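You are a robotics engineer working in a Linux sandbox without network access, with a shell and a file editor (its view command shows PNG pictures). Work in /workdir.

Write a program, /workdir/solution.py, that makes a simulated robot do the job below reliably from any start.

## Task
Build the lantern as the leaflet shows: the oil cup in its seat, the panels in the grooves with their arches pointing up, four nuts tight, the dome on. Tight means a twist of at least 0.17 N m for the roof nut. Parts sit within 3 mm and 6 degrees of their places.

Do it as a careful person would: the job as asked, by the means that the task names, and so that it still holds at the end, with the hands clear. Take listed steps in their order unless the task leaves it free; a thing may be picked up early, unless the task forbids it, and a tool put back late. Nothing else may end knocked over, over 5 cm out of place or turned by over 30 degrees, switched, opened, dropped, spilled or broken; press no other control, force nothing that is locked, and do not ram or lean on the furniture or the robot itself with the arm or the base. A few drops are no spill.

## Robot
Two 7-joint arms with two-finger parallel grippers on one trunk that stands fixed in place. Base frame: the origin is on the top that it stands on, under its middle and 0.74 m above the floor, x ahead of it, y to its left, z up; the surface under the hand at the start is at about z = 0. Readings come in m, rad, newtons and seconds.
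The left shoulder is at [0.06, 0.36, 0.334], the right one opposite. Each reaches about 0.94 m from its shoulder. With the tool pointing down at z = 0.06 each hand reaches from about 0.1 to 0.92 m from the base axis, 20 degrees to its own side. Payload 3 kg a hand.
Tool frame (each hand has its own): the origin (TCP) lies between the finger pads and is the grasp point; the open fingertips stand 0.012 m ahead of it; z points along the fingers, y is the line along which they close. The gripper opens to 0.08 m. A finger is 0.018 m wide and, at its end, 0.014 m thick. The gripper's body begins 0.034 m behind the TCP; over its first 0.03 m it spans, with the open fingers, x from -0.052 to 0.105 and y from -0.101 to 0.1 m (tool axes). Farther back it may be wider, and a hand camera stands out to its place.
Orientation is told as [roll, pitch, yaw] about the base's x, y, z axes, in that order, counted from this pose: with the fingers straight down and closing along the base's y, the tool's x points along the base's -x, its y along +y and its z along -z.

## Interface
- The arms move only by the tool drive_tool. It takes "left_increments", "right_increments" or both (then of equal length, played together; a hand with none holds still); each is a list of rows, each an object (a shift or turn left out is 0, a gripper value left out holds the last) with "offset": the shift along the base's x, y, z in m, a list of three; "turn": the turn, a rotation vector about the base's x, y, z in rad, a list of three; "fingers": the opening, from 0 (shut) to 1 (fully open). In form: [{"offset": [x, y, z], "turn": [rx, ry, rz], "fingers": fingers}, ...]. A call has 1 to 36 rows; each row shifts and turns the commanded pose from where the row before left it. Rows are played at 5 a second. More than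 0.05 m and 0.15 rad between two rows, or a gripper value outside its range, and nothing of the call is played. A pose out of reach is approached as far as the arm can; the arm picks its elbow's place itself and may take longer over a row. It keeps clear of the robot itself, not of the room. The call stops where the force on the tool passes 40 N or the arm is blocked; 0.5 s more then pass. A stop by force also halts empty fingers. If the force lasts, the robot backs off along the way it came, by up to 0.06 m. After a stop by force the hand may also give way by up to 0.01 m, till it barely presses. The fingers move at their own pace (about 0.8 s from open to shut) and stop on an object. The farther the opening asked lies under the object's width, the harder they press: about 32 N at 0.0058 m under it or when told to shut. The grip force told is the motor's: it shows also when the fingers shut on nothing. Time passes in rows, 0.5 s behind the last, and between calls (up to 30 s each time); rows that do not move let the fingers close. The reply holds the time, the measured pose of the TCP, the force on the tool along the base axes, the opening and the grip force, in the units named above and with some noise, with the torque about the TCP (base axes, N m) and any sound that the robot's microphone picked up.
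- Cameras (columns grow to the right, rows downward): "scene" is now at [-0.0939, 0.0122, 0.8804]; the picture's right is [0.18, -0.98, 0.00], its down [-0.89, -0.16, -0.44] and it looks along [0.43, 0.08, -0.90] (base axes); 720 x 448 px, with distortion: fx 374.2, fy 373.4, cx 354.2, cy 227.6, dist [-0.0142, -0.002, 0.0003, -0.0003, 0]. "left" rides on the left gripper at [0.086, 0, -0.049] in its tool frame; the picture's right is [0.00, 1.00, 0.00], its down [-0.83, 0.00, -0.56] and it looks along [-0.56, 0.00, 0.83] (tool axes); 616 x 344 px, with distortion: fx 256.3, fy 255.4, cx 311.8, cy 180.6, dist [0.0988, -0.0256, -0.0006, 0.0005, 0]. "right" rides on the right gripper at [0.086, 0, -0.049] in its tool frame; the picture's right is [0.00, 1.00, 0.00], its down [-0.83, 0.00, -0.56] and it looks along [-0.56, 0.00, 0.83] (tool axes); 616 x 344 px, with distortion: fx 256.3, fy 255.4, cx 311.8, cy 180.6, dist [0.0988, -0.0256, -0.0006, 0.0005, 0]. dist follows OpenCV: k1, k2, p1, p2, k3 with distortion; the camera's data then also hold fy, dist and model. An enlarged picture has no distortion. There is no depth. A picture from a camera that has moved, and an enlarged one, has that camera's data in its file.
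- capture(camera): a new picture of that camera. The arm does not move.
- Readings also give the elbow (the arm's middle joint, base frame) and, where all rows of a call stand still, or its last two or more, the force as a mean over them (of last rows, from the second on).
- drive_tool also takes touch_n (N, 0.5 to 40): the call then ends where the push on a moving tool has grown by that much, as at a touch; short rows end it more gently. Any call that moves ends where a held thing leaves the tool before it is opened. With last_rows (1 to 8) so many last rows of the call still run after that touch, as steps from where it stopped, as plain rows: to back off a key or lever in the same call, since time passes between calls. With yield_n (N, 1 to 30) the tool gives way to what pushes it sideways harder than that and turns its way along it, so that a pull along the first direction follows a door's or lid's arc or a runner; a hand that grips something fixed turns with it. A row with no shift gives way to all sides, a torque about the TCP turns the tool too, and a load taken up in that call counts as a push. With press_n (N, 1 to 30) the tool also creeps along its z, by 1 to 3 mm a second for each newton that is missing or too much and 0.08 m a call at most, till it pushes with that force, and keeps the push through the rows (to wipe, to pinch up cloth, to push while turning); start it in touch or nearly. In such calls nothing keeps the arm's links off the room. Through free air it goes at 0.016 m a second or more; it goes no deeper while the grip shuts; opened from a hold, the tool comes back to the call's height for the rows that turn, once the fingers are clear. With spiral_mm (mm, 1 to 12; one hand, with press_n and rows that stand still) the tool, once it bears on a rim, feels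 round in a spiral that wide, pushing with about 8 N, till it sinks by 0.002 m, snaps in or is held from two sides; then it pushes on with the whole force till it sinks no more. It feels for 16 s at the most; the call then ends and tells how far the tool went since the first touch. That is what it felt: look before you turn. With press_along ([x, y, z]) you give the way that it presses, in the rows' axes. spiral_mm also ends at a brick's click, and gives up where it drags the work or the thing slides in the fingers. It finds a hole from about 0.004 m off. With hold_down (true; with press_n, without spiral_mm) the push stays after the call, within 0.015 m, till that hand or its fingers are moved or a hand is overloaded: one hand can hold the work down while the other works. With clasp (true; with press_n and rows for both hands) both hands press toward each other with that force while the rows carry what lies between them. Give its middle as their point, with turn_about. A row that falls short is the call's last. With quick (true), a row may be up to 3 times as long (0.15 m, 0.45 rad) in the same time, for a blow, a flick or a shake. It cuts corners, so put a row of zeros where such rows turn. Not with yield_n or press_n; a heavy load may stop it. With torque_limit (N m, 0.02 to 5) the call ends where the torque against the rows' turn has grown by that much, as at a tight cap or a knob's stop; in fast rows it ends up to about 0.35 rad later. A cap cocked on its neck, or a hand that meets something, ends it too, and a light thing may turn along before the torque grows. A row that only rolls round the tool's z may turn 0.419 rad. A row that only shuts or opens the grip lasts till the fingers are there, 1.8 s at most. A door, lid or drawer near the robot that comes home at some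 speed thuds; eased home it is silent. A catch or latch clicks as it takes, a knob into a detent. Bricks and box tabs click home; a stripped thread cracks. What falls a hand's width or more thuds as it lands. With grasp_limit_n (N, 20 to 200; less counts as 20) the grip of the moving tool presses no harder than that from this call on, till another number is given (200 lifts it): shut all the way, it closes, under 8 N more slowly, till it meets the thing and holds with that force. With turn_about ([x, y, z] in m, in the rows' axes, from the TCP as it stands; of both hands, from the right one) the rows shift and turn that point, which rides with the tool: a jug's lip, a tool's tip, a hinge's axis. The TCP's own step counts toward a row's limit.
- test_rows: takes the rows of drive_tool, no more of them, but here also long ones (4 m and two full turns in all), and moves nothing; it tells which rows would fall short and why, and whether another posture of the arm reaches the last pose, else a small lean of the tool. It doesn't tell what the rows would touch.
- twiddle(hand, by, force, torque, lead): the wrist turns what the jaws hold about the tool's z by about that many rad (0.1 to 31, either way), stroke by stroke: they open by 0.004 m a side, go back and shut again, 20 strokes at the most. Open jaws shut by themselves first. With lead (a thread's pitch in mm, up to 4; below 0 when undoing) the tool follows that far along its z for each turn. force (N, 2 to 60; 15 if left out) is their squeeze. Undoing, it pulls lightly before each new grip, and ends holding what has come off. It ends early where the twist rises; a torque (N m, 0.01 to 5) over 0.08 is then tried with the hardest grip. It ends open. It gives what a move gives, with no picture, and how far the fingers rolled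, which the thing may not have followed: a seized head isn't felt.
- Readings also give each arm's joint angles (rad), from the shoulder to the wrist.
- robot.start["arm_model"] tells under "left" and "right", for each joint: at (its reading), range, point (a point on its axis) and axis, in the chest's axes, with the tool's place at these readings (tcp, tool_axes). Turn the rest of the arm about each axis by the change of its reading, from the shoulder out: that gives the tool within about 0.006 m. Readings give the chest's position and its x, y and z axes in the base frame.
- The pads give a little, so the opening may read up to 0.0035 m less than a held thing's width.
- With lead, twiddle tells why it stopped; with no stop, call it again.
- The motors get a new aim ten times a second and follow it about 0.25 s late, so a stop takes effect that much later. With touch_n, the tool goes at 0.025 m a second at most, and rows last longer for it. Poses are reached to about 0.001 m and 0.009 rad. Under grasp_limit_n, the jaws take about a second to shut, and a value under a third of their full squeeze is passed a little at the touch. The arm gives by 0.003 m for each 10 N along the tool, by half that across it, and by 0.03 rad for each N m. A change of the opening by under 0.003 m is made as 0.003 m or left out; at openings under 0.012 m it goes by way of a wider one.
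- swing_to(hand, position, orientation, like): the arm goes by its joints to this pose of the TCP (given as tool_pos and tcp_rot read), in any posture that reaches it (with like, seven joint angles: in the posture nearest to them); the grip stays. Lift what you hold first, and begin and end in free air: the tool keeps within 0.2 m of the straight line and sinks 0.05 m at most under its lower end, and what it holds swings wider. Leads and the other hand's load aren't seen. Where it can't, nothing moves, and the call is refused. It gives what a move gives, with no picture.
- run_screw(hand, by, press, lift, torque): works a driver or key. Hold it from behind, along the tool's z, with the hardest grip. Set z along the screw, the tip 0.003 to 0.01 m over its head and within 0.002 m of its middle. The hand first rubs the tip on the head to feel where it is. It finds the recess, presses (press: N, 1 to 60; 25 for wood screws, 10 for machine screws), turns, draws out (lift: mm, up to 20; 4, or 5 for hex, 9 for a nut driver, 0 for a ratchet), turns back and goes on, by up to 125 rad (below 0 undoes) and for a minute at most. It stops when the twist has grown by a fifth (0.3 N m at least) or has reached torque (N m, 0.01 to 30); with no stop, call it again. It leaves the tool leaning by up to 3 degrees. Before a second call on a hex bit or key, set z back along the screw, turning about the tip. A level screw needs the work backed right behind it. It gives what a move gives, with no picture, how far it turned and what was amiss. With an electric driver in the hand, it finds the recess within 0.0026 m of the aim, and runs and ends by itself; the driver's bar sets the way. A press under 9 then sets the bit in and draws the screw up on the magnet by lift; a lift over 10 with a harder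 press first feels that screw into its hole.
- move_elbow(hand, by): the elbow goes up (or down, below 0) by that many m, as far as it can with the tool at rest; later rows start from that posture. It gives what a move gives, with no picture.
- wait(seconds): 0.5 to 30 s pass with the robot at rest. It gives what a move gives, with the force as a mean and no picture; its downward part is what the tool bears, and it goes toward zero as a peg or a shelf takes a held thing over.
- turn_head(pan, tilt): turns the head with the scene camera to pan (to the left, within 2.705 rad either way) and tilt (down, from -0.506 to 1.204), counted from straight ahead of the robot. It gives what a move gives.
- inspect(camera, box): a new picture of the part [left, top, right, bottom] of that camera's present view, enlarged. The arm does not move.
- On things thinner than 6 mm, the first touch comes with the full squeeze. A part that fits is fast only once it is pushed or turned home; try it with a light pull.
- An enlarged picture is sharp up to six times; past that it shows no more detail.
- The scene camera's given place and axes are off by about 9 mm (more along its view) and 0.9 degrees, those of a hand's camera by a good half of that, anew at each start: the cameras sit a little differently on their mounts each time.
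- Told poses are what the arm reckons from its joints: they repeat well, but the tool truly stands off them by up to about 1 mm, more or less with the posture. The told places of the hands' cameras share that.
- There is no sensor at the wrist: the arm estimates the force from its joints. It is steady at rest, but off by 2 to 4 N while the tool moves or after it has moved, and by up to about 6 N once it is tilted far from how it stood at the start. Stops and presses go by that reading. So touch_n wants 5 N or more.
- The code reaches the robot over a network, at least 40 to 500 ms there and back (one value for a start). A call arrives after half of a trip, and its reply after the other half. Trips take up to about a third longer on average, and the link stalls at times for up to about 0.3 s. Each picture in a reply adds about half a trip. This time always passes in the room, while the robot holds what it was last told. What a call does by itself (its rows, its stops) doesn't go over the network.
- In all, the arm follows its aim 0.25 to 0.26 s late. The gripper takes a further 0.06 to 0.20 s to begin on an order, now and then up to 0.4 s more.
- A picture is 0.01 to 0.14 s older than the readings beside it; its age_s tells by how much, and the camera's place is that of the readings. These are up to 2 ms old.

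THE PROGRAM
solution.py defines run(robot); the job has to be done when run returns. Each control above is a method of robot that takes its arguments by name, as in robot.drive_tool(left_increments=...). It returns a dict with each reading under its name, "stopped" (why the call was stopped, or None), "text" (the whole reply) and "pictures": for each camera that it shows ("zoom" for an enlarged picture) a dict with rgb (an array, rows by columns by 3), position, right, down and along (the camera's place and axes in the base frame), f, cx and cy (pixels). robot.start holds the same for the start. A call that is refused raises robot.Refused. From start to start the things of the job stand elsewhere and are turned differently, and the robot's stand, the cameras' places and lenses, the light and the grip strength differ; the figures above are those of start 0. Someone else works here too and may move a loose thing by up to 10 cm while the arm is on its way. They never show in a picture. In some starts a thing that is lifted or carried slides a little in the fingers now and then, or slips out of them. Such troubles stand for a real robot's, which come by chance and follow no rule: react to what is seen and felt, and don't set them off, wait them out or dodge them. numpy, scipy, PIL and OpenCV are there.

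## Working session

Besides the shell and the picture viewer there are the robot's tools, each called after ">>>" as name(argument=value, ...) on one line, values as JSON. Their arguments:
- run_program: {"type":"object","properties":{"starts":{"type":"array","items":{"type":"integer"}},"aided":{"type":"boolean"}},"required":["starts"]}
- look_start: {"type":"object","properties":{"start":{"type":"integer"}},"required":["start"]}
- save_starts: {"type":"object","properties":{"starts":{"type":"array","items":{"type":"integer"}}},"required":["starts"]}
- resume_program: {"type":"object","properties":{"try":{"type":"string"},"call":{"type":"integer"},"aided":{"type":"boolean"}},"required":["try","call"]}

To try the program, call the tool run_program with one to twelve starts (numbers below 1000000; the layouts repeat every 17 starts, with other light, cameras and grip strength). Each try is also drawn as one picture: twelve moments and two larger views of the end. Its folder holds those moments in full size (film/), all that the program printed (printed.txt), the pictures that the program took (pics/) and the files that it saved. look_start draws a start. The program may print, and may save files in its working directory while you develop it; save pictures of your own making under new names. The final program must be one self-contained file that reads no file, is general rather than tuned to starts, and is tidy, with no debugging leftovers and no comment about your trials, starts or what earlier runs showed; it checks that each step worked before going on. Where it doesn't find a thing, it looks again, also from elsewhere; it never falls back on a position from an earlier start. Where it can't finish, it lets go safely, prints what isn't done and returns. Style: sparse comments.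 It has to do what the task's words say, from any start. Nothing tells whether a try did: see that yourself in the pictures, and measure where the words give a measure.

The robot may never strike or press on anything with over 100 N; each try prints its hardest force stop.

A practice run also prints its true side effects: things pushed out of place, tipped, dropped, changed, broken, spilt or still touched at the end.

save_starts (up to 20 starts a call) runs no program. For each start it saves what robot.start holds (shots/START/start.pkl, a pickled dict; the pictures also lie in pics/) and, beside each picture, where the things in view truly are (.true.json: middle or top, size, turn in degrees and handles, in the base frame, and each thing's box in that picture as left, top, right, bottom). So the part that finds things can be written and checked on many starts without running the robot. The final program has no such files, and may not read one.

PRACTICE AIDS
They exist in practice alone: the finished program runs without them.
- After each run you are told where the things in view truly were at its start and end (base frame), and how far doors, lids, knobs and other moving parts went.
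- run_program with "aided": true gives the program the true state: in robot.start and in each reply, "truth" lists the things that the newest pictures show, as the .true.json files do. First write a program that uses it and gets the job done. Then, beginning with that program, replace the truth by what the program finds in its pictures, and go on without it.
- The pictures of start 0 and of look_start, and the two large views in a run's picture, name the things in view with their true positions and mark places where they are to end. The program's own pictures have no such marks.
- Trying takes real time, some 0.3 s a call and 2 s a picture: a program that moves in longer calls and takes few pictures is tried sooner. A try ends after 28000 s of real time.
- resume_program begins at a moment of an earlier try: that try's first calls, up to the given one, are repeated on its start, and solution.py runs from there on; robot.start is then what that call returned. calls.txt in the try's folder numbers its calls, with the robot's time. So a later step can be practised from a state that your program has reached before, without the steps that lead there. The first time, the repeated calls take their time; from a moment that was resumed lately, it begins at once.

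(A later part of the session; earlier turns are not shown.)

View /workdir/v/a.png

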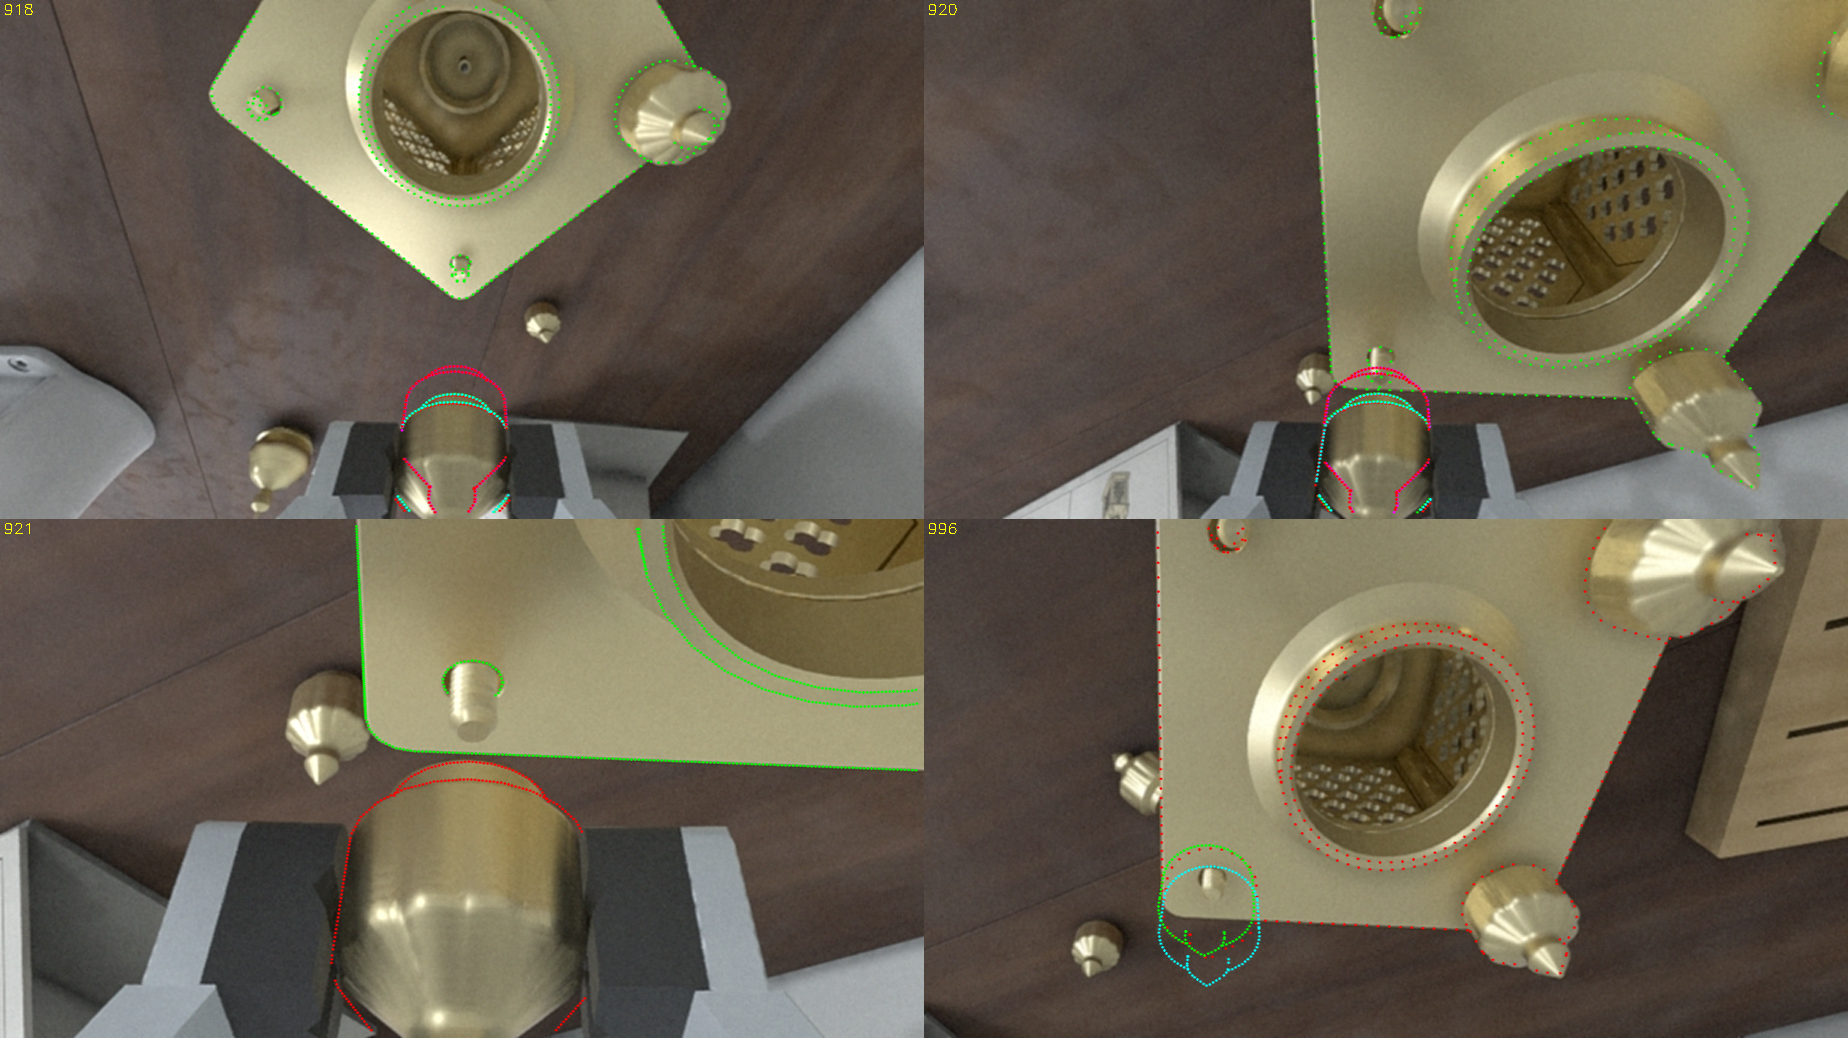

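```bash
cd /workdir; ls; wc -l src/*; cat mk.sh; cat src/a_math.py src/b_shapes.py
```

```text
__pycache__
dev
held.py
lg.sh
mk.sh
mont.py
pics
pk.py
resume.sh
runs
shots
show.py
slips.py
solution.py
src
src_old1
src_old2
src_old3
src_old4
start0
sum.sh
v
v.sh
    69 src/a_math.py
   211 src/b_shapes.py
   393 src/c_vision.py
   302 src/d_arm.py
   157 src/e_cell.py
   353 src/f_job.py
   437 src/g_job.py
  1922 total
#!/bin/sh
cd /workdir; if [ "$1" = final ]; then cat src/*.py > solution.py; else cat src/*.py dev/debug.py $1 > solution.py; fi; python3 -m py_compile solution.py
"""Builds the lantern: oil cup, posts, panels, roof, nuts, dome.

Poses are 4 x 4 matrices in the base frame. Parts are found and measured by fitting their
shapes to the hand cameras' pictures; arm, grasp and posture are chosen with a collision model.
"""
from collections import namedtuple
from itertools import product

import cv2
import numpy as np
from numpy.linalg import inv, norm
from scipy.sparse.csgraph import dijkstra
from scipy.spatial import ConvexHull
from scipy.spatial.distance import cdist
from scipy.spatial.transform import Rotation

MM = 0.001
DEG = np.pi / 180
SAME = np.eye(4)
FINGERS_DOWN = np.diag([-1., 1., -1., 1.])
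RANDOM = np.random.default_rng(0)


class Trouble(Exception):
    """A step did not go as it should."""


def shift(x=0., y=0., z=0.):
    pose = np.eye(4)
    pose[:3, 3] = x, y, z
    return pose


def spin(x=0., y=0., z=0.):
    pose = np.eye(4)
    pose[:3, :3] = Rotation.from_rotvec([x, y, z]).as_matrix()
    return pose


def frame(position, axes):
    pose = shift(*position)
    pose[:3, :3] = Rotation.from_matrix(np.transpose(axes)).as_matrix()
    return pose


def apply(pose, points):
    return points @ pose[:3, :3].T + pose[:3, 3]


def unit(vectors):
    return vectors / np.maximum(norm(vectors, axis=-1, keepdims=True), 1e-12)


def gap(start, goal):
    """Shift and rotation vector that lead from one pose to another."""
    turn = goal[..., :3, :3] @ np.swapaxes(start[..., :3, :3], -1, -2)
    return goal[..., :3, 3] - start[..., :3, 3], Rotation.from_matrix(turn).as_rotvec()


def heading(vector):
    return np.arctan2(vector[1], vector[0])


def tilt_of(tools):
    return np.arccos(np.clip(-tools[..., 2, 2], -1, 1))


def turns(count):
    return [spin(z=2 * np.pi * k / count) for k in range(count)]


# ---------------------------------------------------------------- shapes (given in mm)

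def circle(count=24):
    angle = np.arange(count) * 2 * np.pi / count
    return np.c_[np.cos(angle), np.sin(angle)] * 2 / (1 + np.cos(np.pi / count))


def oblong(x=1., y=1., corner=0.):
    """Outline with these half widths and rounded corners."""
    steps = np.linspace(0, np.pi / 2, 5) if corner else np.zeros(1)
    signs = (1, 1), (-1, 1), (-1, -1), (1, -1)
    return np.array([(sx * (x - corner) + corner * np.cos(a), sy * (y - corner) + corner * np.sin(a))
                     for k, (sx, sy) in enumerate(signs) for a in steps + k * np.pi / 2])


def slab(outline, low, high, place=SAME):
    return outline, [(0, low), (1, low), (1, high), (0, high)], place


def pit(outline, size, top, depth, x, y):
    return outline, [(1.2 * size, top), (size, top), (size, top - depth)], shift(x * MM, y * MM)


class Shape:
    """Edges and convex pieces of lofts: outlines scaled along a profile of (scale, z)."""

    def __init__(self, *lofts, bulk=(), rounded=False):
        edges, self.pieces = [], []
        for outline, profile, place in lofts:
            rings = apply(place, MM * np.array([np.c_[outline * s, [z] * len(outline)] for s, z in profile]))
            ahead = np.roll(rings, -1, 1)
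            faces = unit(np.cross((ahead - rings)[1:] + (ahead - rings)[:-1], np.diff(rings, axis=0)))
            edges.append(np.stack([rings[1:-1], ahead[1:-1], faces[:-1], faces[1:]], 2))
            edges.append(np.stack([rings[:-1], rings[1:], faces, np.roll(faces, 1, 1)], 2))
            self.pieces += [np.vstack(rings[k:k + 2]) for k in range(len(profile) - 1)
                            if profile[k + 1][1] > profile[k][1]]
        self.edges = np.vstack([part.reshape(-1, 4, 3) for part in edges])
        self.sharp = (np.sum(self.edges[:, 2] * self.edges[:, 3], 1) < np.cos(33 * DEG)) & (not rounded)
        self.planes = [np.unique(ConvexHull(piece).equations.round(6), axis=0) for piece in self.pieces]
        self.points = np.vstack(self.pieces)
        # Rounded boxes for collision checks: half widths, corner radius, bottom, top.
        self.bulk = MM * np.array(bulk, float).reshape(-1, 5)


CORNERS = [(-41, -41), (41, -41), (41, 41), (-41, 41)]
GROOVED = np.array([(-7, -7), (7, -7), (7, -1.8), (3.3, -1.8), (3.3, 1.8), (7, 1.8), (7, 7), (1.8, 7),
                    (1.8, 3.3), (-1.8, 3.3), (-1.8, 7), (-7, 7)])
PANE = np.array([(-35, 0), (35, 0), (37, 4), (37, 91), (-37, 91), (-37, 4)])
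DIAMOND = np.array([(4, 0), (0, 4), (-4, 0), (0, -4)])
FOOT = oblong(), [(0, 0), (2.85, 0), (4.35, 1.5), (4.35, 11)], SAME
STUD = circle(16), [(3, 103), (3, 114), (2, 115), (0, 115)], SAME
SHAPES = {
    'base': Shape(slab(oblong(55, 55, 6.4), 2.5, 13),
                  (circle(), [(14.7, 13), (14.7, 18), (12.4, 18), (12.4, 13)], SAME),
                  *[pit(oblong(), 4.75, 13, 10, *corner) for corner in CORNERS],
                  bulk=[(55, 55, 7, 0, 13), (15, 15, 15, 0, 18)]),
    'cup': Shape((circle(), [(0, 0), (8.5, 0), (10.9, 1.6), (10.9, 7.2), (18.7, 13.9), (20, 26.4), (17.7, 26.4),
                             (17, 15)], SAME), bulk=[(20, 20, 20, 0, 30)]),
    'post': Shape(FOOT, slab(GROOVED, 11, 103), STUD, bulk=[(7, 7, 0, 0, 103), (3, 3, 3, 0, 115)]),
    'post ends': Shape(FOOT, STUD),
    'piercings': Shape(*[(DIAMOND, [(1.2, 1.2), (1, 1.2), (1, -1.2), (1.2, -1.2)],
                          shift(6.06 * MM * column, 0, (80 - 8.37 * row) * MM) @ spin(x=90 * DEG))
                         for row in range(6, 9) for column in (-4, -3, -2, 2, 3, 4) if (row + column) % 2 == 0],
                       slab(PANE, -1.2, 1.2, spin(x=90 * DEG))),
    'panel': Shape(slab(PANE, -1.2, 1.2, spin(x=90 * DEG)), bulk=[(37, 2, 0, 0, 91)]),
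    'roof': Shape(slab(oblong(55, 55, 6.4), 0, 3.2),
                  (circle(32), [(33, 3.2), (27, 9.2), (27, 17.7), (24.8, 17.7), (24.8, 9)], SAME),
                  *[pit(circle(12), 3.85, 3.2, 3, *corner) for corner in CORNERS],
                  bulk=[(55, 55, 7, 0, 3), (27, 27, 27, 0, 18)]),
    'nut': Shape((circle(), [(0, 0), (8.6, 0), (8.6, 3), (12.3, 5), (12.2, 17), (4.7, 25), (4.7, 28),
                             (0.5, 34), (0, 34)], SAME), bulk=[(12.5, 12.5, 12.5, 0, 33.5)], rounded=True),
    'dome': Shape((circle(), [(0, 0), (23, 0), (23, 7), (27.3, 7), (27.3, 9), (25, 10.5), (27.9, 18), (28.6, 23),
                              (27.6, 28.5), (20.8, 40), (17.4, 44), (5, 52.5), (5, 54), (7.5, 57), (7.5, 66), (2, 70),
                              (0.6, 78), (0, 78)], SAME),
                  bulk=[(28.5, 28.5, 28.5, 0, 45), (8, 8, 8, 0, 78)], rounded=True),
    'post rack': Shape(slab(oblong(100, 25), 0, 17), bulk=[(100, 25, 0, 0, 17)]),
    'panel rack': Shape(slab(oblong(50, 75), 0, 22), bulk=[(50, 75, 0, 0, 22)]),
    'leaflet': Shape(slab(np.array([(0, 0), (193, 0), (96.5, 265)]), 0, 420, spin(x=90 * DEG))),
    'finger': Shape(slab(oblong(9.5, 7.5), -8, 12, shift(y=7 * MM)), slab(oblong(11, 11), -36, -8, shift(y=17 * MM))),
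}
RACKED = {'post rack': ('post', [shift(x * MM, 0, 6 * MM) for x in (-78, -26, 26, 78)]),
          'panel rack': ('panel', [shift(0, y * MM, 6 * MM) for y in (-60, -20, 20, 60)])}
# Where the parts belong in the base's frame.
PLACES = {'cup': [shift(z=13 * MM) @ yaw for yaw in turns(24)],
          'post': [side @ shift(-41 * MM, -41 * MM, 2 * MM) for side in turns(4)],
          'panel': [side @ shift(0, -41 * MM, 13 * MM) @ flip for side in turns(4) for flip in turns(2)],
          'roof': [shift(z=105 * MM) @ yaw for yaw in turns(4)],
          'nut': [side @ shift(-41 * MM, -41 * MM, 108 * MM) @ yaw for side in turns(4) for yaw in turns(24)],
          'dome': [shift(z=116 * MM) @ yaw for yaw in turns(24)]}
GROOVE_TOPS = MM * np.array([(5, 0, 103), (0, 5, 103)])
NOTCH_EDGES = MM * np.array([[(4.3, y, 103), (6.4, y, 103)] for y in (-1.8, 1.8)])
LANTERN = 0.055, 0.055, 0, 0, 0.145
ROUND = 'cup', 'nut', 'dome'


def grounded(kind, pose):
    """The same attitude of a part, standing on the table over the origin."""
    points = apply(pose, SHAPES[kind].points)
    return shift(*-(points.min(0) + points.max(0))[:2] / 2, -points[:, 2].min()) @ pose


# The attitudes that a part can rest in on the table; the first is the one it is laid down in.
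RESTS = {kind: [grounded(kind, spin(y=tilt * DEG) @ spin(z=(kind == 'panel') * np.pi / 2)) for tilt in tilts]
         for kind, tilts in (('cup', (84, 0, 180)), ('post', (90, 0)), ('panel', (90,)), ('roof', (0, 180, 160)),
                             ('nut', (93, 0, 123)), ('dome', (100, 0)))}
LYING = {kind: rests[0] for kind, rests in RESTS.items() if kind != 'roof'}
# The turns about its axis after which a part is taken for the same.
SPINS = {'post': turns(4), 'panel': turns(2), 'roof': turns(4), **dict.fromkeys(ROUND, turns(24))}
# What tells a part's head from its foot, and the turns that leave the rest of it much the same.
MARKS = {'post': ('post ends', [shift(z=0.057) @ spin(y=angle) @ shift(z=-0.057) for angle in (0, np.pi)]),
         'panel': ('piercings', [shift(z=0.0455) @ spin(y=angle) @ shift(z=-0.0455) for angle in (0, np.pi)])}
# Edges of a pad of the open hand in the tool frame; they tell how the camera sits on its mount.
PAD_EDGES = MM * np.array([
    (7.8, 49.5, 11.6, 7.5, 41.1, 11.7), (9.8, 49.1, 8, 9.7, 49.2, -3),
    (9.2, 47.6, -5.5, -1.8, 47.7, -5.5), (-2.5, 40, 12.8, -6.3, 39.9, 11.7),
    (-7.5, 39.9, 9.6, -8.1, 40, 6.2), (-7.7, 39.8, 0.6, -7.7, 39.9, -4.4),
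    (-7.6, 47.5, -5.1, -7.5, 42, -5)]).reshape(-1, 2, 3)


class Thing:
    """A part. Its place is relative to what holds it: a rack, the base, an arm, or nothing."""

    def __init__(self, kind, place=SAME, holder=None):
        self.kind, self.shape, self.load, self.holder = kind, SHAPES[kind], [], None
        self.attach(holder, place)
        if kind in RACKED:
            content, slots = RACKED[kind]
            for slot in slots:
                Thing(content, slot, self)

    @property
    def pose(self):
        return self.place if self.holder is None else self.holder.pose @ self.place

    def attach(self, holder, place):
        if self.holder is not None:
            self.holder.load.remove(self)
        if holder is not None:
            holder.load.append(self)
        self.holder, self.place = holder, place

    def move(self, pose):
        self.place = pose if self.holder is None else inv(self.holder.pose) @ pose

    def boxes(self):
        return [(self.pose, box) for box in self.shape.bulk]

    def family(self):
        return [self] + [member for thing in self.load for member in thing.family()]


def upright(thing):
    return thing.pose[2, 2] > 0.95


def lying(thing, rest):
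    """The pose of a part, turned about its axis till it lies as a rest pose does."""
    pose, up = thing.pose, rest[2, :3]
    spins = [spin(z=heading(pose[2]) - heading(up))] if thing.kind in ROUND else SPINS[thing.kind]
    return max((pose @ turn for turn in spins), key=lambda pose: pose[2, :3] @ up)


def levelled(pose, rest):
    """The rest pose on the table under a pose that is nearly in it."""
    spot = pose @ inv(rest)
    return shift(*spot[:2, 3]) @ spin(z=heading(spot[:3, 0])) @ rest


def resting(thing):
    """The rest pose on the table that a part is nearly in, if any."""
    for rest in RESTS[thing.kind]:
        pose = lying(thing, rest) if abs(rest[2, 2]) < 0.99 else thing.pose
        way, turn = gap(pose, levelled(pose, rest))
        if norm(way) < 0.004 and norm(turn) < 0.12:
            return levelled(pose, rest)


def vacant(places, holder, thing):
    """Those of a holder's places that no other thing of this kind takes."""
    others = [other for other in holder.load if other.kind == thing.kind and other is not thing]
    return [place for place in places if all(norm((place - other.place)[:2, 3]) > 0.02 for other in others)]


def cloud(things):
    return np.vstack([apply(thing.pose, thing.shape.points) for thing in things])


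def box_gaps(points, pose, box):
    """How far points lie beside and over or under a rounded box."""
    x, y, corner, low, high = box
    a, b, c = (pose[:3, :3].T @ (points - pose[:3, 3]).reshape(-1, 3).T).reshape(3, *points.shape[:-1])
    side = np.hypot(np.maximum(abs(a) - (x - corner), 0), np.maximum(abs(b) - (y - corner), 0)) - corner
    return np.maximum(side, 0), np.maximum(np.maximum(low - c, c - high), 0)


def distance(points, boxes):
    nearest = np.full(points.shape[:-1], np.inf)
    for pose, box in boxes:
        nearest = np.minimum(nearest, np.hypot(*box_gaps(points, pose, box)))
    return nearest


def height(points, boxes):
    """Height of the table, or of the upright boxes, at these places."""
    tops = np.zeros(points.shape[:-1])
    for pose, box in boxes:
        if pose[2, 2] > 0.95:
            tops = np.maximum(tops, (box_gaps(points, pose, box)[0] == 0) * (pose[2, 3] + box[4]))
    return tops
```

```bash
cd /workdir; cat src/c_vision.py
```

```text
# ---------------------------------------------------------------- vision

def blur(image, sigma):
    return cv2.GaussianBlur(image, (0, 0), sigma)


def grow(mask, pixels):
    size = 2 * int(abs(pixels)) + 1
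    disc = cv2.getStructuringElement(cv2.MORPH_ELLIPSE, (size, size))
    return (cv2.dilate if pixels > 0 else cv2.erode)(mask.astype(np.uint8), disc) > 0


def spread_over(sizes, count):
    """Even samples of pieces of these sizes: each one's piece, and how far along it it lies."""
    marks = (np.arange(count) + 0.5) * sizes.sum() / max(count, 1)
    index, part = np.divmod(np.interp(marks, np.r_[0, np.cumsum(sizes)], np.arange(len(sizes) + 1)), 1)
    return index.astype(int), part


class View:
    """An enlarged (and so undistorted) picture with the pose of its camera."""

    def __init__(self, picture, mount=SAME):
        self.pose = frame(picture['position'], [picture[axis] for axis in ('right', 'down', 'along')]) @ mount
        self.focal = picture['f']
        self.centre = np.array([picture['cx'], picture['cy']]) - 0.5
        self.size = np.array(picture['rgb'].shape[1::-1])
        self.rgb = picture['rgb'].astype(np.float32)
        self.image = np.sqrt(blur(self.rgb, 0.8) + 8)
        self.fingers, self.wood, self.grains = [], np.zeros(2), {}

    def project(self, points):
        local = (points - self.pose[:3, 3]) @ self.pose[:3, :3]
        return local[..., :2] / np.maximum(local[..., 2:], 0.01) * self.focal + self.centre

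    def ground(self, pixels, z=0.):
        rays = np.insert((pixels - self.centre) / self.focal, 2, 1, -1) @ self.pose[:3, :3].T
        return self.pose[:3, 3] + rays * (z - self.pose[2, 3]) / np.minimum(rays[..., 2:], -1e-3)

    def shows(self, pixels, border=4):
        return np.all((pixels > border) & (pixels < self.size - 1 - border), -1)

    def scale(self, point):
        """Pixels to the metre at that point."""
        return self.focal / max((point - self.pose[:3, 3]) @ self.pose[:3, 2], 0.01)

    def outline(self, things, scale=1., pad=0):
        """Mask of what the things cover."""
        mask = np.zeros(np.round(self.size[::-1] * scale).astype(int) + 2 * pad, np.uint8)
        for thing in things:
            pose = thing.pose
            for piece in thing.shape.pieces:
                pixels = (np.clip(self.project(apply(pose, piece)), -5000, 5000) + 0.5) * scale - 0.5 + pad
                cv2.fillConvexPoly(mask, cv2.convexHull((8 * pixels).astype(np.int32)), 1, shift=3)
        return mask > 0

    def tints(self):
        level = np.log(blur(self.rgb, 1.) + 10)
        return level[..., :2] - level[..., 1:]

    def masks(self):
        """Where the picture shows brass or pale wood, and where the dark table."""
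        red, yellow = np.moveaxis(self.tints() - self.wood, 2, 0)
        brass = yellow - 0.8 * red > 0.13
        brass &= yellow > 0
        glint = self.rgb.min(2) > 200
        brass |= glint & grow(brass, 6)
        return brass, ~brass & (red > -0.13)

    def grain(self, sigma):
        """Direction of the picture's edges as cosine and sine of twice the angle."""
        if not self.grains:
            dx, dy = (cv2.Sobel(self.image, -1, *order, scale=1 / 8) for order in ((1, 0), (0, 1)))
            xx, yy, xy = (dx * dx).mean(2), (dy * dy).mean(2), (dx * dy).mean(2)
            self.grains[0] = np.dstack([xx - yy, 2 * xy]) / (xx + yy + 0.04)[..., None]
        if sigma not in self.grains:
            self.grains[sigma] = blur(self.grains[0], sigma)
        return self.grains[sigma]

    def hidden(self, points, things):
        eye, hidden = self.pose[:3, 3], np.zeros(len(points), bool)
        for thing in things + self.fingers:
            back = inv(thing.pose)
            start, rays = apply(back, eye), (points - eye) @ back[:3, :3].T
            for planes in thing.shape.planes:
                slope = rays @ planes[:, :3].T
                cut = -(planes[:, :3] @ start + planes[:, 3] + 0.15 * MM) / np.where(slope == 0, 1e-12, slope)
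                hidden |= np.where(slope < 0, cut, 0).max(1) < np.where(slope >= 0, cut, 1).min(1)
        return hidden

    def contour(self, things, others=(), count=500):
        """Points on the visible edges of the things, and the edges' directions."""
        ends = []
        for thing in things:
            pose, edges = thing.pose, thing.shape.edges
            sight = apply(inv(pose), self.pose[:3, 3]) - edges[:, 0]
            front = np.einsum('ekd,ed->ek', edges[:, 2:], sight) > 0
            ends.append(apply(pose, edges[np.where(thing.shape.sharp, front.any(1), front.sum(1) == 1), :2]))
        points, ways = self.dots(np.vstack(ends), 4 * count)
        seen = np.flatnonzero(~self.hidden(points, list(things) + list(others)))
        seen = seen[::len(seen) // count + 1]
        return points[seen], ways[seen]

    def dots(self, ends, count):
        lengths = norm(np.diff(self.project(ends), axis=1)[:, 0], axis=1).clip(1e-6, 2000)
        index, part = spread_over(lengths, int(lengths.sum() / 2.5))
        start, end = ends[index].swapaxes(0, 1)
        points = start + part[:, None] * (end - start)
        keep = np.flatnonzero(self.shows(self.project(points)))
        keep = keep[::len(keep) // count + 1]
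        return points[keep], unit(end - start)[keep]

    def motion(self, points, ways, axes, spread):
        """Pixels, edge normals and how the pixels move with each of the six freedoms."""
        pixels, local = self.project(points), apply(inv(axes), points)
        moves = [np.tile(axis, (len(points), 1)) for axis in np.eye(3)] + [np.cross(axis, local) for axis in np.eye(3)]
        rates = [(self.project(points + 1e-5 * move @ axes[:3, :3].T) - pixels) * 1e5 for move in moves]
        normals = unit(self.project(points + 1e-5 * ways) - pixels) @ [[0, -1], [1, 0]]
        return pixels, normals, np.stack(rates, 2) * spread

    def search(self, pixels, normals, rates):
        """The move within the spread that lays most of the contour on edges of its direction."""
        pixels, normals, rates = (part[::len(pixels) // 200 + 1] for part in (pixels, normals, rates))
        twice = np.c_[normals[:, 0] ** 2 - normals[:, 1] ** 2, 2 * normals.prod(1)].astype(np.float32)
        span = np.sqrt(np.mean(np.einsum('nd,ndk->nk', normals, rates) ** 2, 0)) + 1e-9
        moves = np.vstack([np.zeros(6), RANDOM.uniform(-1, 1, (2500, 6))])
        for sigma in (6, 3, 1.5, 1):
            if sigma > 1 and sigma > span.max() / 4:
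                continue
            for _ in range(2):
                spots = (pixels + (moves @ rates.reshape(-1, 6).T).reshape(len(moves), -1, 2)).astype(np.float32)
                score = np.einsum('mnd,nd->m', cv2.remap(self.grain(sigma), spots, None, cv2.INTER_LINEAR), twice)
                best = moves[np.argsort(-score * (1 - 0.02 * np.sum(moves ** 2, 1)))[:40]]
                jitter = RANDOM.normal(size=(800, 6)) * np.minimum(0.7 * sigma / span, 0.3)
                moves = np.vstack([best, np.clip(np.tile(best, (20, 1)) + jitter, -1, 1)])
        return moves[0]

    def snap(self, pixels, normals, window):
        """Distance along each normal to the picture's edge, and that edge's weight."""
        steps = np.arange(-window - 1, window + 1.1, 0.5)
        line = pixels[:, None] + steps[:, None] * normals[:, None]
        side = (normals @ [[0, 1], [-1, 0]])[:, None]
        values = sum(cv2.remap(self.image, (line + k * side).astype(np.float32), None, cv2.INTER_LINEAR,
                               borderMode=cv2.BORDER_REPLICATE) for k in (-1.5, 0, 1.5)) / 3
        slope = np.sqrt(np.mean((values[:, 2:] - values[:, :-2]) ** 2, 2))
        before, here, after = slope[:, :-2], slope[:, 1:-1], slope[:, 2:]
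        peaks = here * ((here >= before) & (here >= after))
        at = np.arange(len(pixels)), np.argmax(peaks * np.exp(-(steps[2:-2] / window) ** 2), 1)
        fine = (before - after)[at] / np.minimum((before + after - 2 * here)[at], -1e-6)
        return steps[2:-2][at[1]] + 0.25 * np.clip(fine, -1, 1), peaks[at] ** 2 / (peaks[at] ** 2 + 0.02)

    def align(self, points, ways, axes, spread, search=True):
        """The move that lays a contour on the picture, and the share of it that finds an edge.

        The spread bounds the shifts along and the turns about the given axes.
        """
        if len(points) < 30:
            return SAME, 0.
        state = self.search(*self.motion(points, ways, axes, spread)) if search else np.zeros(6)
        grain = max(1., 0.15 * MM * self.scale(points.mean(0)))
        for window in (3, 3, 2, 2, 2, 0):
            move = axes @ shift(*(state * spread)[:3]) @ spin(*(state * spread)[3:]) @ inv(axes)
            if window:
                pixels, normals, rates = self.motion(apply(move, points), ways @ move[:3, :3].T, axes, spread)
                error, weight = self.snap(pixels, normals, window * grain)
                weight = weight * self.shows(pixels) * np.exp(-(error / (0.7 * window * grain)) ** 2)
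                rows = np.einsum('nd,ndk->nk', normals, rates)
                prior = 20 * grain ** 2
                state = state + np.linalg.solve(rows.T * weight @ rows + prior * np.eye(6),
                                                rows.T @ (weight * error) - prior * state)
        return move, float(weight.mean())

    def fit(self, thing, axes, spread, others=(), whole=True):
        """Moves the thing to where the picture shows it; tells how well it fits there."""
        things = thing.family() if whole else [thing]
        others = [other for other in others if other not in things]
        for search in (True, False):
            move, support = self.align(*self.contour(things, others), axes, np.array(spread), search)
            thing.move(move @ thing.pose)
            axes = move @ axes
        return support

    def evidence(self, known):
        """1 where the picture shows a part that is not a known one, -1 where the table, else 0."""
        brass, table = self.masks()
        margin = 2 + 0.003 * self.scale(self.ground(self.size / 2))
        return (brass & ~grow(self.outline(known), margin)) - table.astype(np.float32) * ~self.outline(self.fingers)

    def blobs(self, known):
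        """Bounds, middle and size in square metres of the unexplained things on the table."""
        evidence = self.evidence(known)
        count, labels, stats, middles = cv2.connectedComponentsWithStats(grow(evidence > 0, 1).astype(np.uint8))
        for label in 1 + np.argsort(-stats[1:, 4]):
            area = stats[label, 4] / self.scale(self.ground(middles[label], 0.015)) ** 2
            around = grow(labels == label, 6) & ~grow(labels == label, 2) if area > 2e-4 else None
            if around is not None and np.mean(evidence[around] < 0) > 0.35:
                yield np.array([stats[label, :2], stats[label, :2] + stats[label, 2:4]]), middles[label], area

    def match(self, thing, middle, evidence, scale, pad):
        """Slides a thing over the table to where its outline covers the most of a blob."""
        centre = cloud(thing.family()).mean(0)
        for _ in range(2):
            step = self.ground(middle, centre[2]) - centre
            thing.move(shift(*step) @ thing.pose)
            centre = centre + step
            mask = self.outline(thing.family(), scale, pad)
            left, top, width, height = cv2.boundingRect(grow(mask, 3).astype(np.uint8))
            if not mask.any():
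                return -np.inf
            stencil = (1.5 * mask - 0.5 * grow(mask, 3))[top:top + height, left:left + width]
            score = cv2.matchTemplate(evidence, stencil.astype(np.float32), cv2.TM_CCORR)
            rows, columns = np.indices(score.shape)
            score[np.hypot(rows - top, columns - left) > 40] = -np.inf
            _, best, _, (column, row) = cv2.minMaxLoc(score)
            middle = middle + np.array([column - left, row - top]) / scale
        thing.move(shift(*(self.ground(middle, centre[2]) - centre)) @ thing.pose)
        return best

    def identify(self, middle, wanted, known):
        """Which of the wanted things a blob shows best, and its pose; None if it shows none."""
        evidence, pad = self.evidence(known), 40
        scale = min(1., 550 / self.scale(self.ground(middle, 0.015)))
        small = np.pad(cv2.resize(evidence, None, fx=scale, fy=scale, interpolation=cv2.INTER_AREA), pad)
        found = []
        for thing in {thing.kind: thing for thing in wanted}.values():
            before = thing.pose
            for rest in [SAME] * (thing.kind not in MARKS) + [LYING['nut']] * (thing.kind == 'nut'):
                tried, period = [], 360 if thing.load or rest is not SAME else 90 * (thing.kind not in ROUND)
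                for yaw in np.arange(0, period or 1, 15):
                    thing.move(spin(z=yaw * DEG) @ rest)
                    tried.append((self.match(thing, middle, small, scale, pad), thing.pose))
                for _, pose in sorted(tried, key=lambda pair: -pair[0])[:2]:
                    thing.move(pose)
                    mask, whole = self.outline(thing.family()), self.shows(self.project(cloud(thing.family())), -15).all()
                    if whole and evidence[mask].sum() > 0.4 * mask.sum():
                        axes = shift(*cloud([thing]).mean(0))
                        support = self.fit(thing, axes, [0.008, 0.008, 0, 0, 0, 0.25 * bool(period)], known)
                        mask = self.outline(thing.family())
                        around = evidence[grow(mask, 5 / scale) & ~grow(mask, 2 / scale)]
                        merit = support * evidence[mask].mean() * np.mean(around <= 0)
                        found.append((merit * np.sqrt(mask.sum()) * (merit > 0.33), thing, thing.pose, merit, support))
            thing.move(before)
        self.found = found
        best = max(found, key=lambda entry: entry[0], default=(0,))
        return best[1:3] if best[0] > 0 else None


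class Search:
    """Finds a fallen part, however it lies, in several views of one place."""

    def __init__(self, views, thing, known):
        self.views, self.thing, self.known, self.maps = views, thing, known, []
        shape = thing.shape
        self.middle = (shape.points.min(0) + shape.points.max(0)) / 2
        lengths = norm(shape.edges[:, 1] - shape.edges[:, 0], axis=1)
        index, part = spread_over(lengths, 400 if thing.kind in ROUND else 80)
        edges, self.sharp = shape.edges[index].astype(np.float32), shape.sharp[index]
        self.points = (edges[:, 0] + part[:, None] * (edges[:, 1] - edges[:, 0]) - self.middle).astype(np.float32)
        self.ways, self.normals = unit(edges[:, 1] - edges[:, 0]), edges[:, 2:]
        hull = ConvexHull(shape.points)
        corners = shape.points[hull.simplices] - self.middle
        index, _ = spread_over(norm(np.cross(*(corners[:, 1:] - corners[:, :1]).swapaxes(0, 1)), axis=1), 120)
        self.skin = np.einsum('nk,nkd->nd', RANDOM.dirichlet([1, 1, 1], len(index)), corners[index]).astype(np.float32)
        self.facing = hull.equations[index, :3].astype(np.float32)
        for view in views:
            pixels = 0.004 * view.scale(view.ground(view.size / 2))
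            explained = np.zeros(view.size[::-1], bool)
            explained[tuple(view.project(view.contour(known, count=4000)[0]).round().astype(int).T[::-1])] = True
            explained = grow(explained, 0.3 * pixels + 1) | grow(view.outline(view.fingers), pixels)
            evidence, (brass, _) = view.evidence(known), view.masks()
            body = np.minimum(1.5 * evidence, -0.5 * ~(brass | view.outline(known + view.fingers)))
            body[grow(grow(evidence > 0, 0.6 * pixels), -0.6 * pixels)] = 1
            self.maps.append((np.dstack([view.grain(0) * ~explained[..., None], body]).astype(np.float32), explained))

    def score(self, axes, middles, sigma):
        """How well edges and body agree with the pictures, blurred by sigma, for many poses."""
        total, some = 0, slice(None, None, 1 + 2 * (sigma > 0.0045 and len(self.points) > 100))
        for view, (image, _) in zip(self.views, self.maps):
            pixels = max(1., sigma * view.scale(middles.mean(0)))
            turn = (axes.swapaxes(1, 2) @ view.pose[:3, :3]).astype(np.float32)
            place = ((middles - view.pose[:3, 3]) @ view.pose[:3, :3]).astype(np.float32)[:, None]

            def sample(points, layers, outside=0):
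                local = points @ turn + place
                flat = local[..., :2] / np.maximum(local[..., 2:], 0.01)
                spots = (flat * view.focal + view.centre).astype(np.float32)
                return flat, cv2.remap(layers, spots, None, cv2.INTER_LINEAR, borderValue=outside)

            points = self.points[some]
            flat, values = sample(points, blur(image[..., :2], pixels) * np.float32(0.8 * pixels))
            ways = self.ways[some] @ turn
            dx, dy = np.moveaxis(ways[..., :2] - flat * ways[..., 2:], 2, 0)
            eye = -(place @ turn.swapaxes(1, 2))[:, 0]
            a, b = (eye @ normal.T > np.sum(normal * points, 1) for normal in self.normals[some].swapaxes(0, 1))
            length = np.hypot(dx, dy) + 1e-6
            seen = np.where(self.sharp[some], a | b, a ^ b) * length
            agree = ((dy * dy - dx * dx) * values[..., 0] - 2 * dx * dy * values[..., 1]) / length ** 2
            total += np.sum(seen * agree.clip(-1, 1), 1) / (seen.sum(1) + 1)
            covered = sample(self.skin, blur(image[..., 2], 0.6 * pixels), -0.5)[1]
            total += 2 * np.mean(covered * np.abs(unit(eye) @ self.facing.T), 1)
        return total

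    def likely_spots(self, spot, count, doubt):
        """Places near the spot where the views show something new, or, with the weight doubt, can't tell."""
        spots = np.r_[spot[:2], 0] + RANDOM.normal(0, 0.06, (60000, 3))
        spots[:, 2], weights = abs(spots[:, 2]), 1e-9
        for view, (image, _) in zip(self.views, self.maps):
            pixels = view.project(spots)
            columns, rows = np.clip(pixels, 0, view.size - 1).astype(int).T
            weights *= np.interp(image[rows, columns, 2], [-1, 0, 1], [0.003, doubt, 1]) * (0.02 + view.shows(pixels))
        return RANDOM.choice(spots, count, p=weights / weights.sum()) + RANDOM.normal(0, 0.004, (count, 3))

    def scatter(self, middles, boxes):
        """Random ways to lie at these places, on the table or on other things."""
        count, rests = len(middles), np.array(RESTS[self.thing.kind])[:, :3, :3]
        spreads = RANDOM.choice([0, 0.1, 0.3, 1.2], count)[:, None]
        axes = (Rotation.from_rotvec(RANDOM.uniform(0, 2 * np.pi, (count, 1)) * [0, 0, 1])
                * Rotation.from_rotvec(spreads * RANDOM.normal(size=(count, 3)))).as_matrix() @ RANDOM.choice(rests, count)
        points = self.skin[::3] @ axes.swapaxes(1, 2) + middles[:, None]
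        rises = height(points, boxes) - points[..., 2]
        lowest = rises[np.arange(count), points[..., 2].argmin(1)]
        return axes, middles + np.outer(np.where(np.arange(count) % 2, lowest, rises.max(1)), [0, 0, 1])

    def candidates(self, spot, boxes):
        """A few distinct poses that fit the pictures."""
        found, levers = [], np.sqrt(np.sum(self.points ** 2, 1)[:, None] - self.points ** 2).max(0)
        for doubt in (0.01, 0.1, 1):
            axes, middles = self.scatter(self.likely_spots(spot, 12000, doubt), boxes)
            for sigma in MM * np.array([6, 5, 4, 3, 2.5, 2, 1.5, 1.2, 1, 0.8]):
                sunk = np.maximum(-(self.points @ axes[:, 2].T + middles[:, 2]).min(0) - 0.002, 0)
                order = np.argsort(100 * sunk - self.score(axes, middles, sigma))
                niches = np.c_[middles / 0.012, 1.5 * axes[:, :, 2]].round()[order]
                best = order[np.sort(np.unique(niches, axis=0, return_index=True)[1])[:int(1.5e4 * sigma)]]
                leaders = [frame(middles[k], axes[k].T) @ shift(*-self.middle) for k in best[:4]]
                best = np.tile(np.r_[best, order[:15]], (30, 1))
                steps = sigma * RANDOM.normal(size=(*best.shape, 6)) * RANDOM.uniform(0.2, 1.5, (*best.shape, 1))
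                steps[0] = 0
                best, steps = best.ravel(), steps.reshape(-1, 6)
                axes = axes[best] @ Rotation.from_rotvec(steps[:, 3:] / levers).as_matrix()
                middles = middles[best] + steps[:, :3]
            found += leaders
        return found

    def merit(self, pose, play):
        """Fits the part within this play of a pose; tells how well the pictures show it there."""
        thing, turn = self.thing, play / np.abs(self.points).max()
        thing.move(pose)
        for view in self.views * 2:
            spread = np.array([play] * 3 + [turn] * 2 + [turn * (thing.kind not in ROUND)])
            move, _ = view.align(*view.contour([thing], self.known, 250), thing.pose @ shift(*self.middle), spread, False)
            thing.move(move @ thing.pose)
        weights, covered, union = [np.zeros(60)], 0, 30
        for view, (image, explained) in zip(self.views, self.maps):
            points, ways = view.contour([thing], self.known, 2000)
            if len(points):
                pixels, normals, _ = view.motion(points, ways, SAME, np.zeros(6))
                error, weight = view.snap(pixels, normals, 2)
                fresh = ~explained[tuple(pixels.round().astype(int).T[::-1])]
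                weights.append((weight * np.exp(-(error / 1.5) ** 2))[fresh])
                mask = view.outline([thing])
                near = grow(mask, 0.008 * view.scale(thing.pose[:3, 3]))
                covered += image[..., 2][mask].sum()
                union += np.sum(mask | near & (image[..., 2] > 0))
        self.parts = np.concatenate(weights).mean(), covered / union
        return np.concatenate(weights).mean() + 0.5 * covered / union + 0.1 * (resting(thing) is not None)


def turn_right_way(views, thing, known):
    """Swaps head and foot of a post or panel if its marks say so; tells whether they did."""
    kind, flips = MARKS[thing.kind]
    others, supports = [other for other in known if other is not thing], []
    for flip in flips:
        marks = Thing(kind, thing.pose @ flip)
        supports.append(sum(view.align(*view.contour([marks], others + [thing]), marks.pose,
                                       MM * np.array([0.5, 0.5, 1, 0, 0, 0]))[1] for view in views))
    thing.move(thing.pose @ flips[np.argmax(supports)])
    return np.argmax(supports) > 0


def find_grooves(view, post):
    """Turns a post by quarters till its grooves lie as the notches in its top; tells whether it had to."""
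    votes = np.zeros(4)
    for k, side in enumerate(turns(4)):
        points, ways = view.dots(apply(post.pose @ side, NOTCH_EDGES), 100)
        seen = ~view.hidden(points, [post])
        if seen.sum() > 0.6 * len(points):
            pixels, normals, _ = view.motion(points[seen], ways[seen], SAME, np.zeros(6))
            votes[k] = np.mean(view.snap(pixels, normals, max(1.5, 0.5 * MM * view.scale(points[0])))[1] ** 5) - 0.6
    quarter = np.argmax(votes + np.roll(votes, -1) + [0.1, 0, 0, 0])
    post.move(post.pose @ turns(4)[quarter])
    return quarter > 0
```

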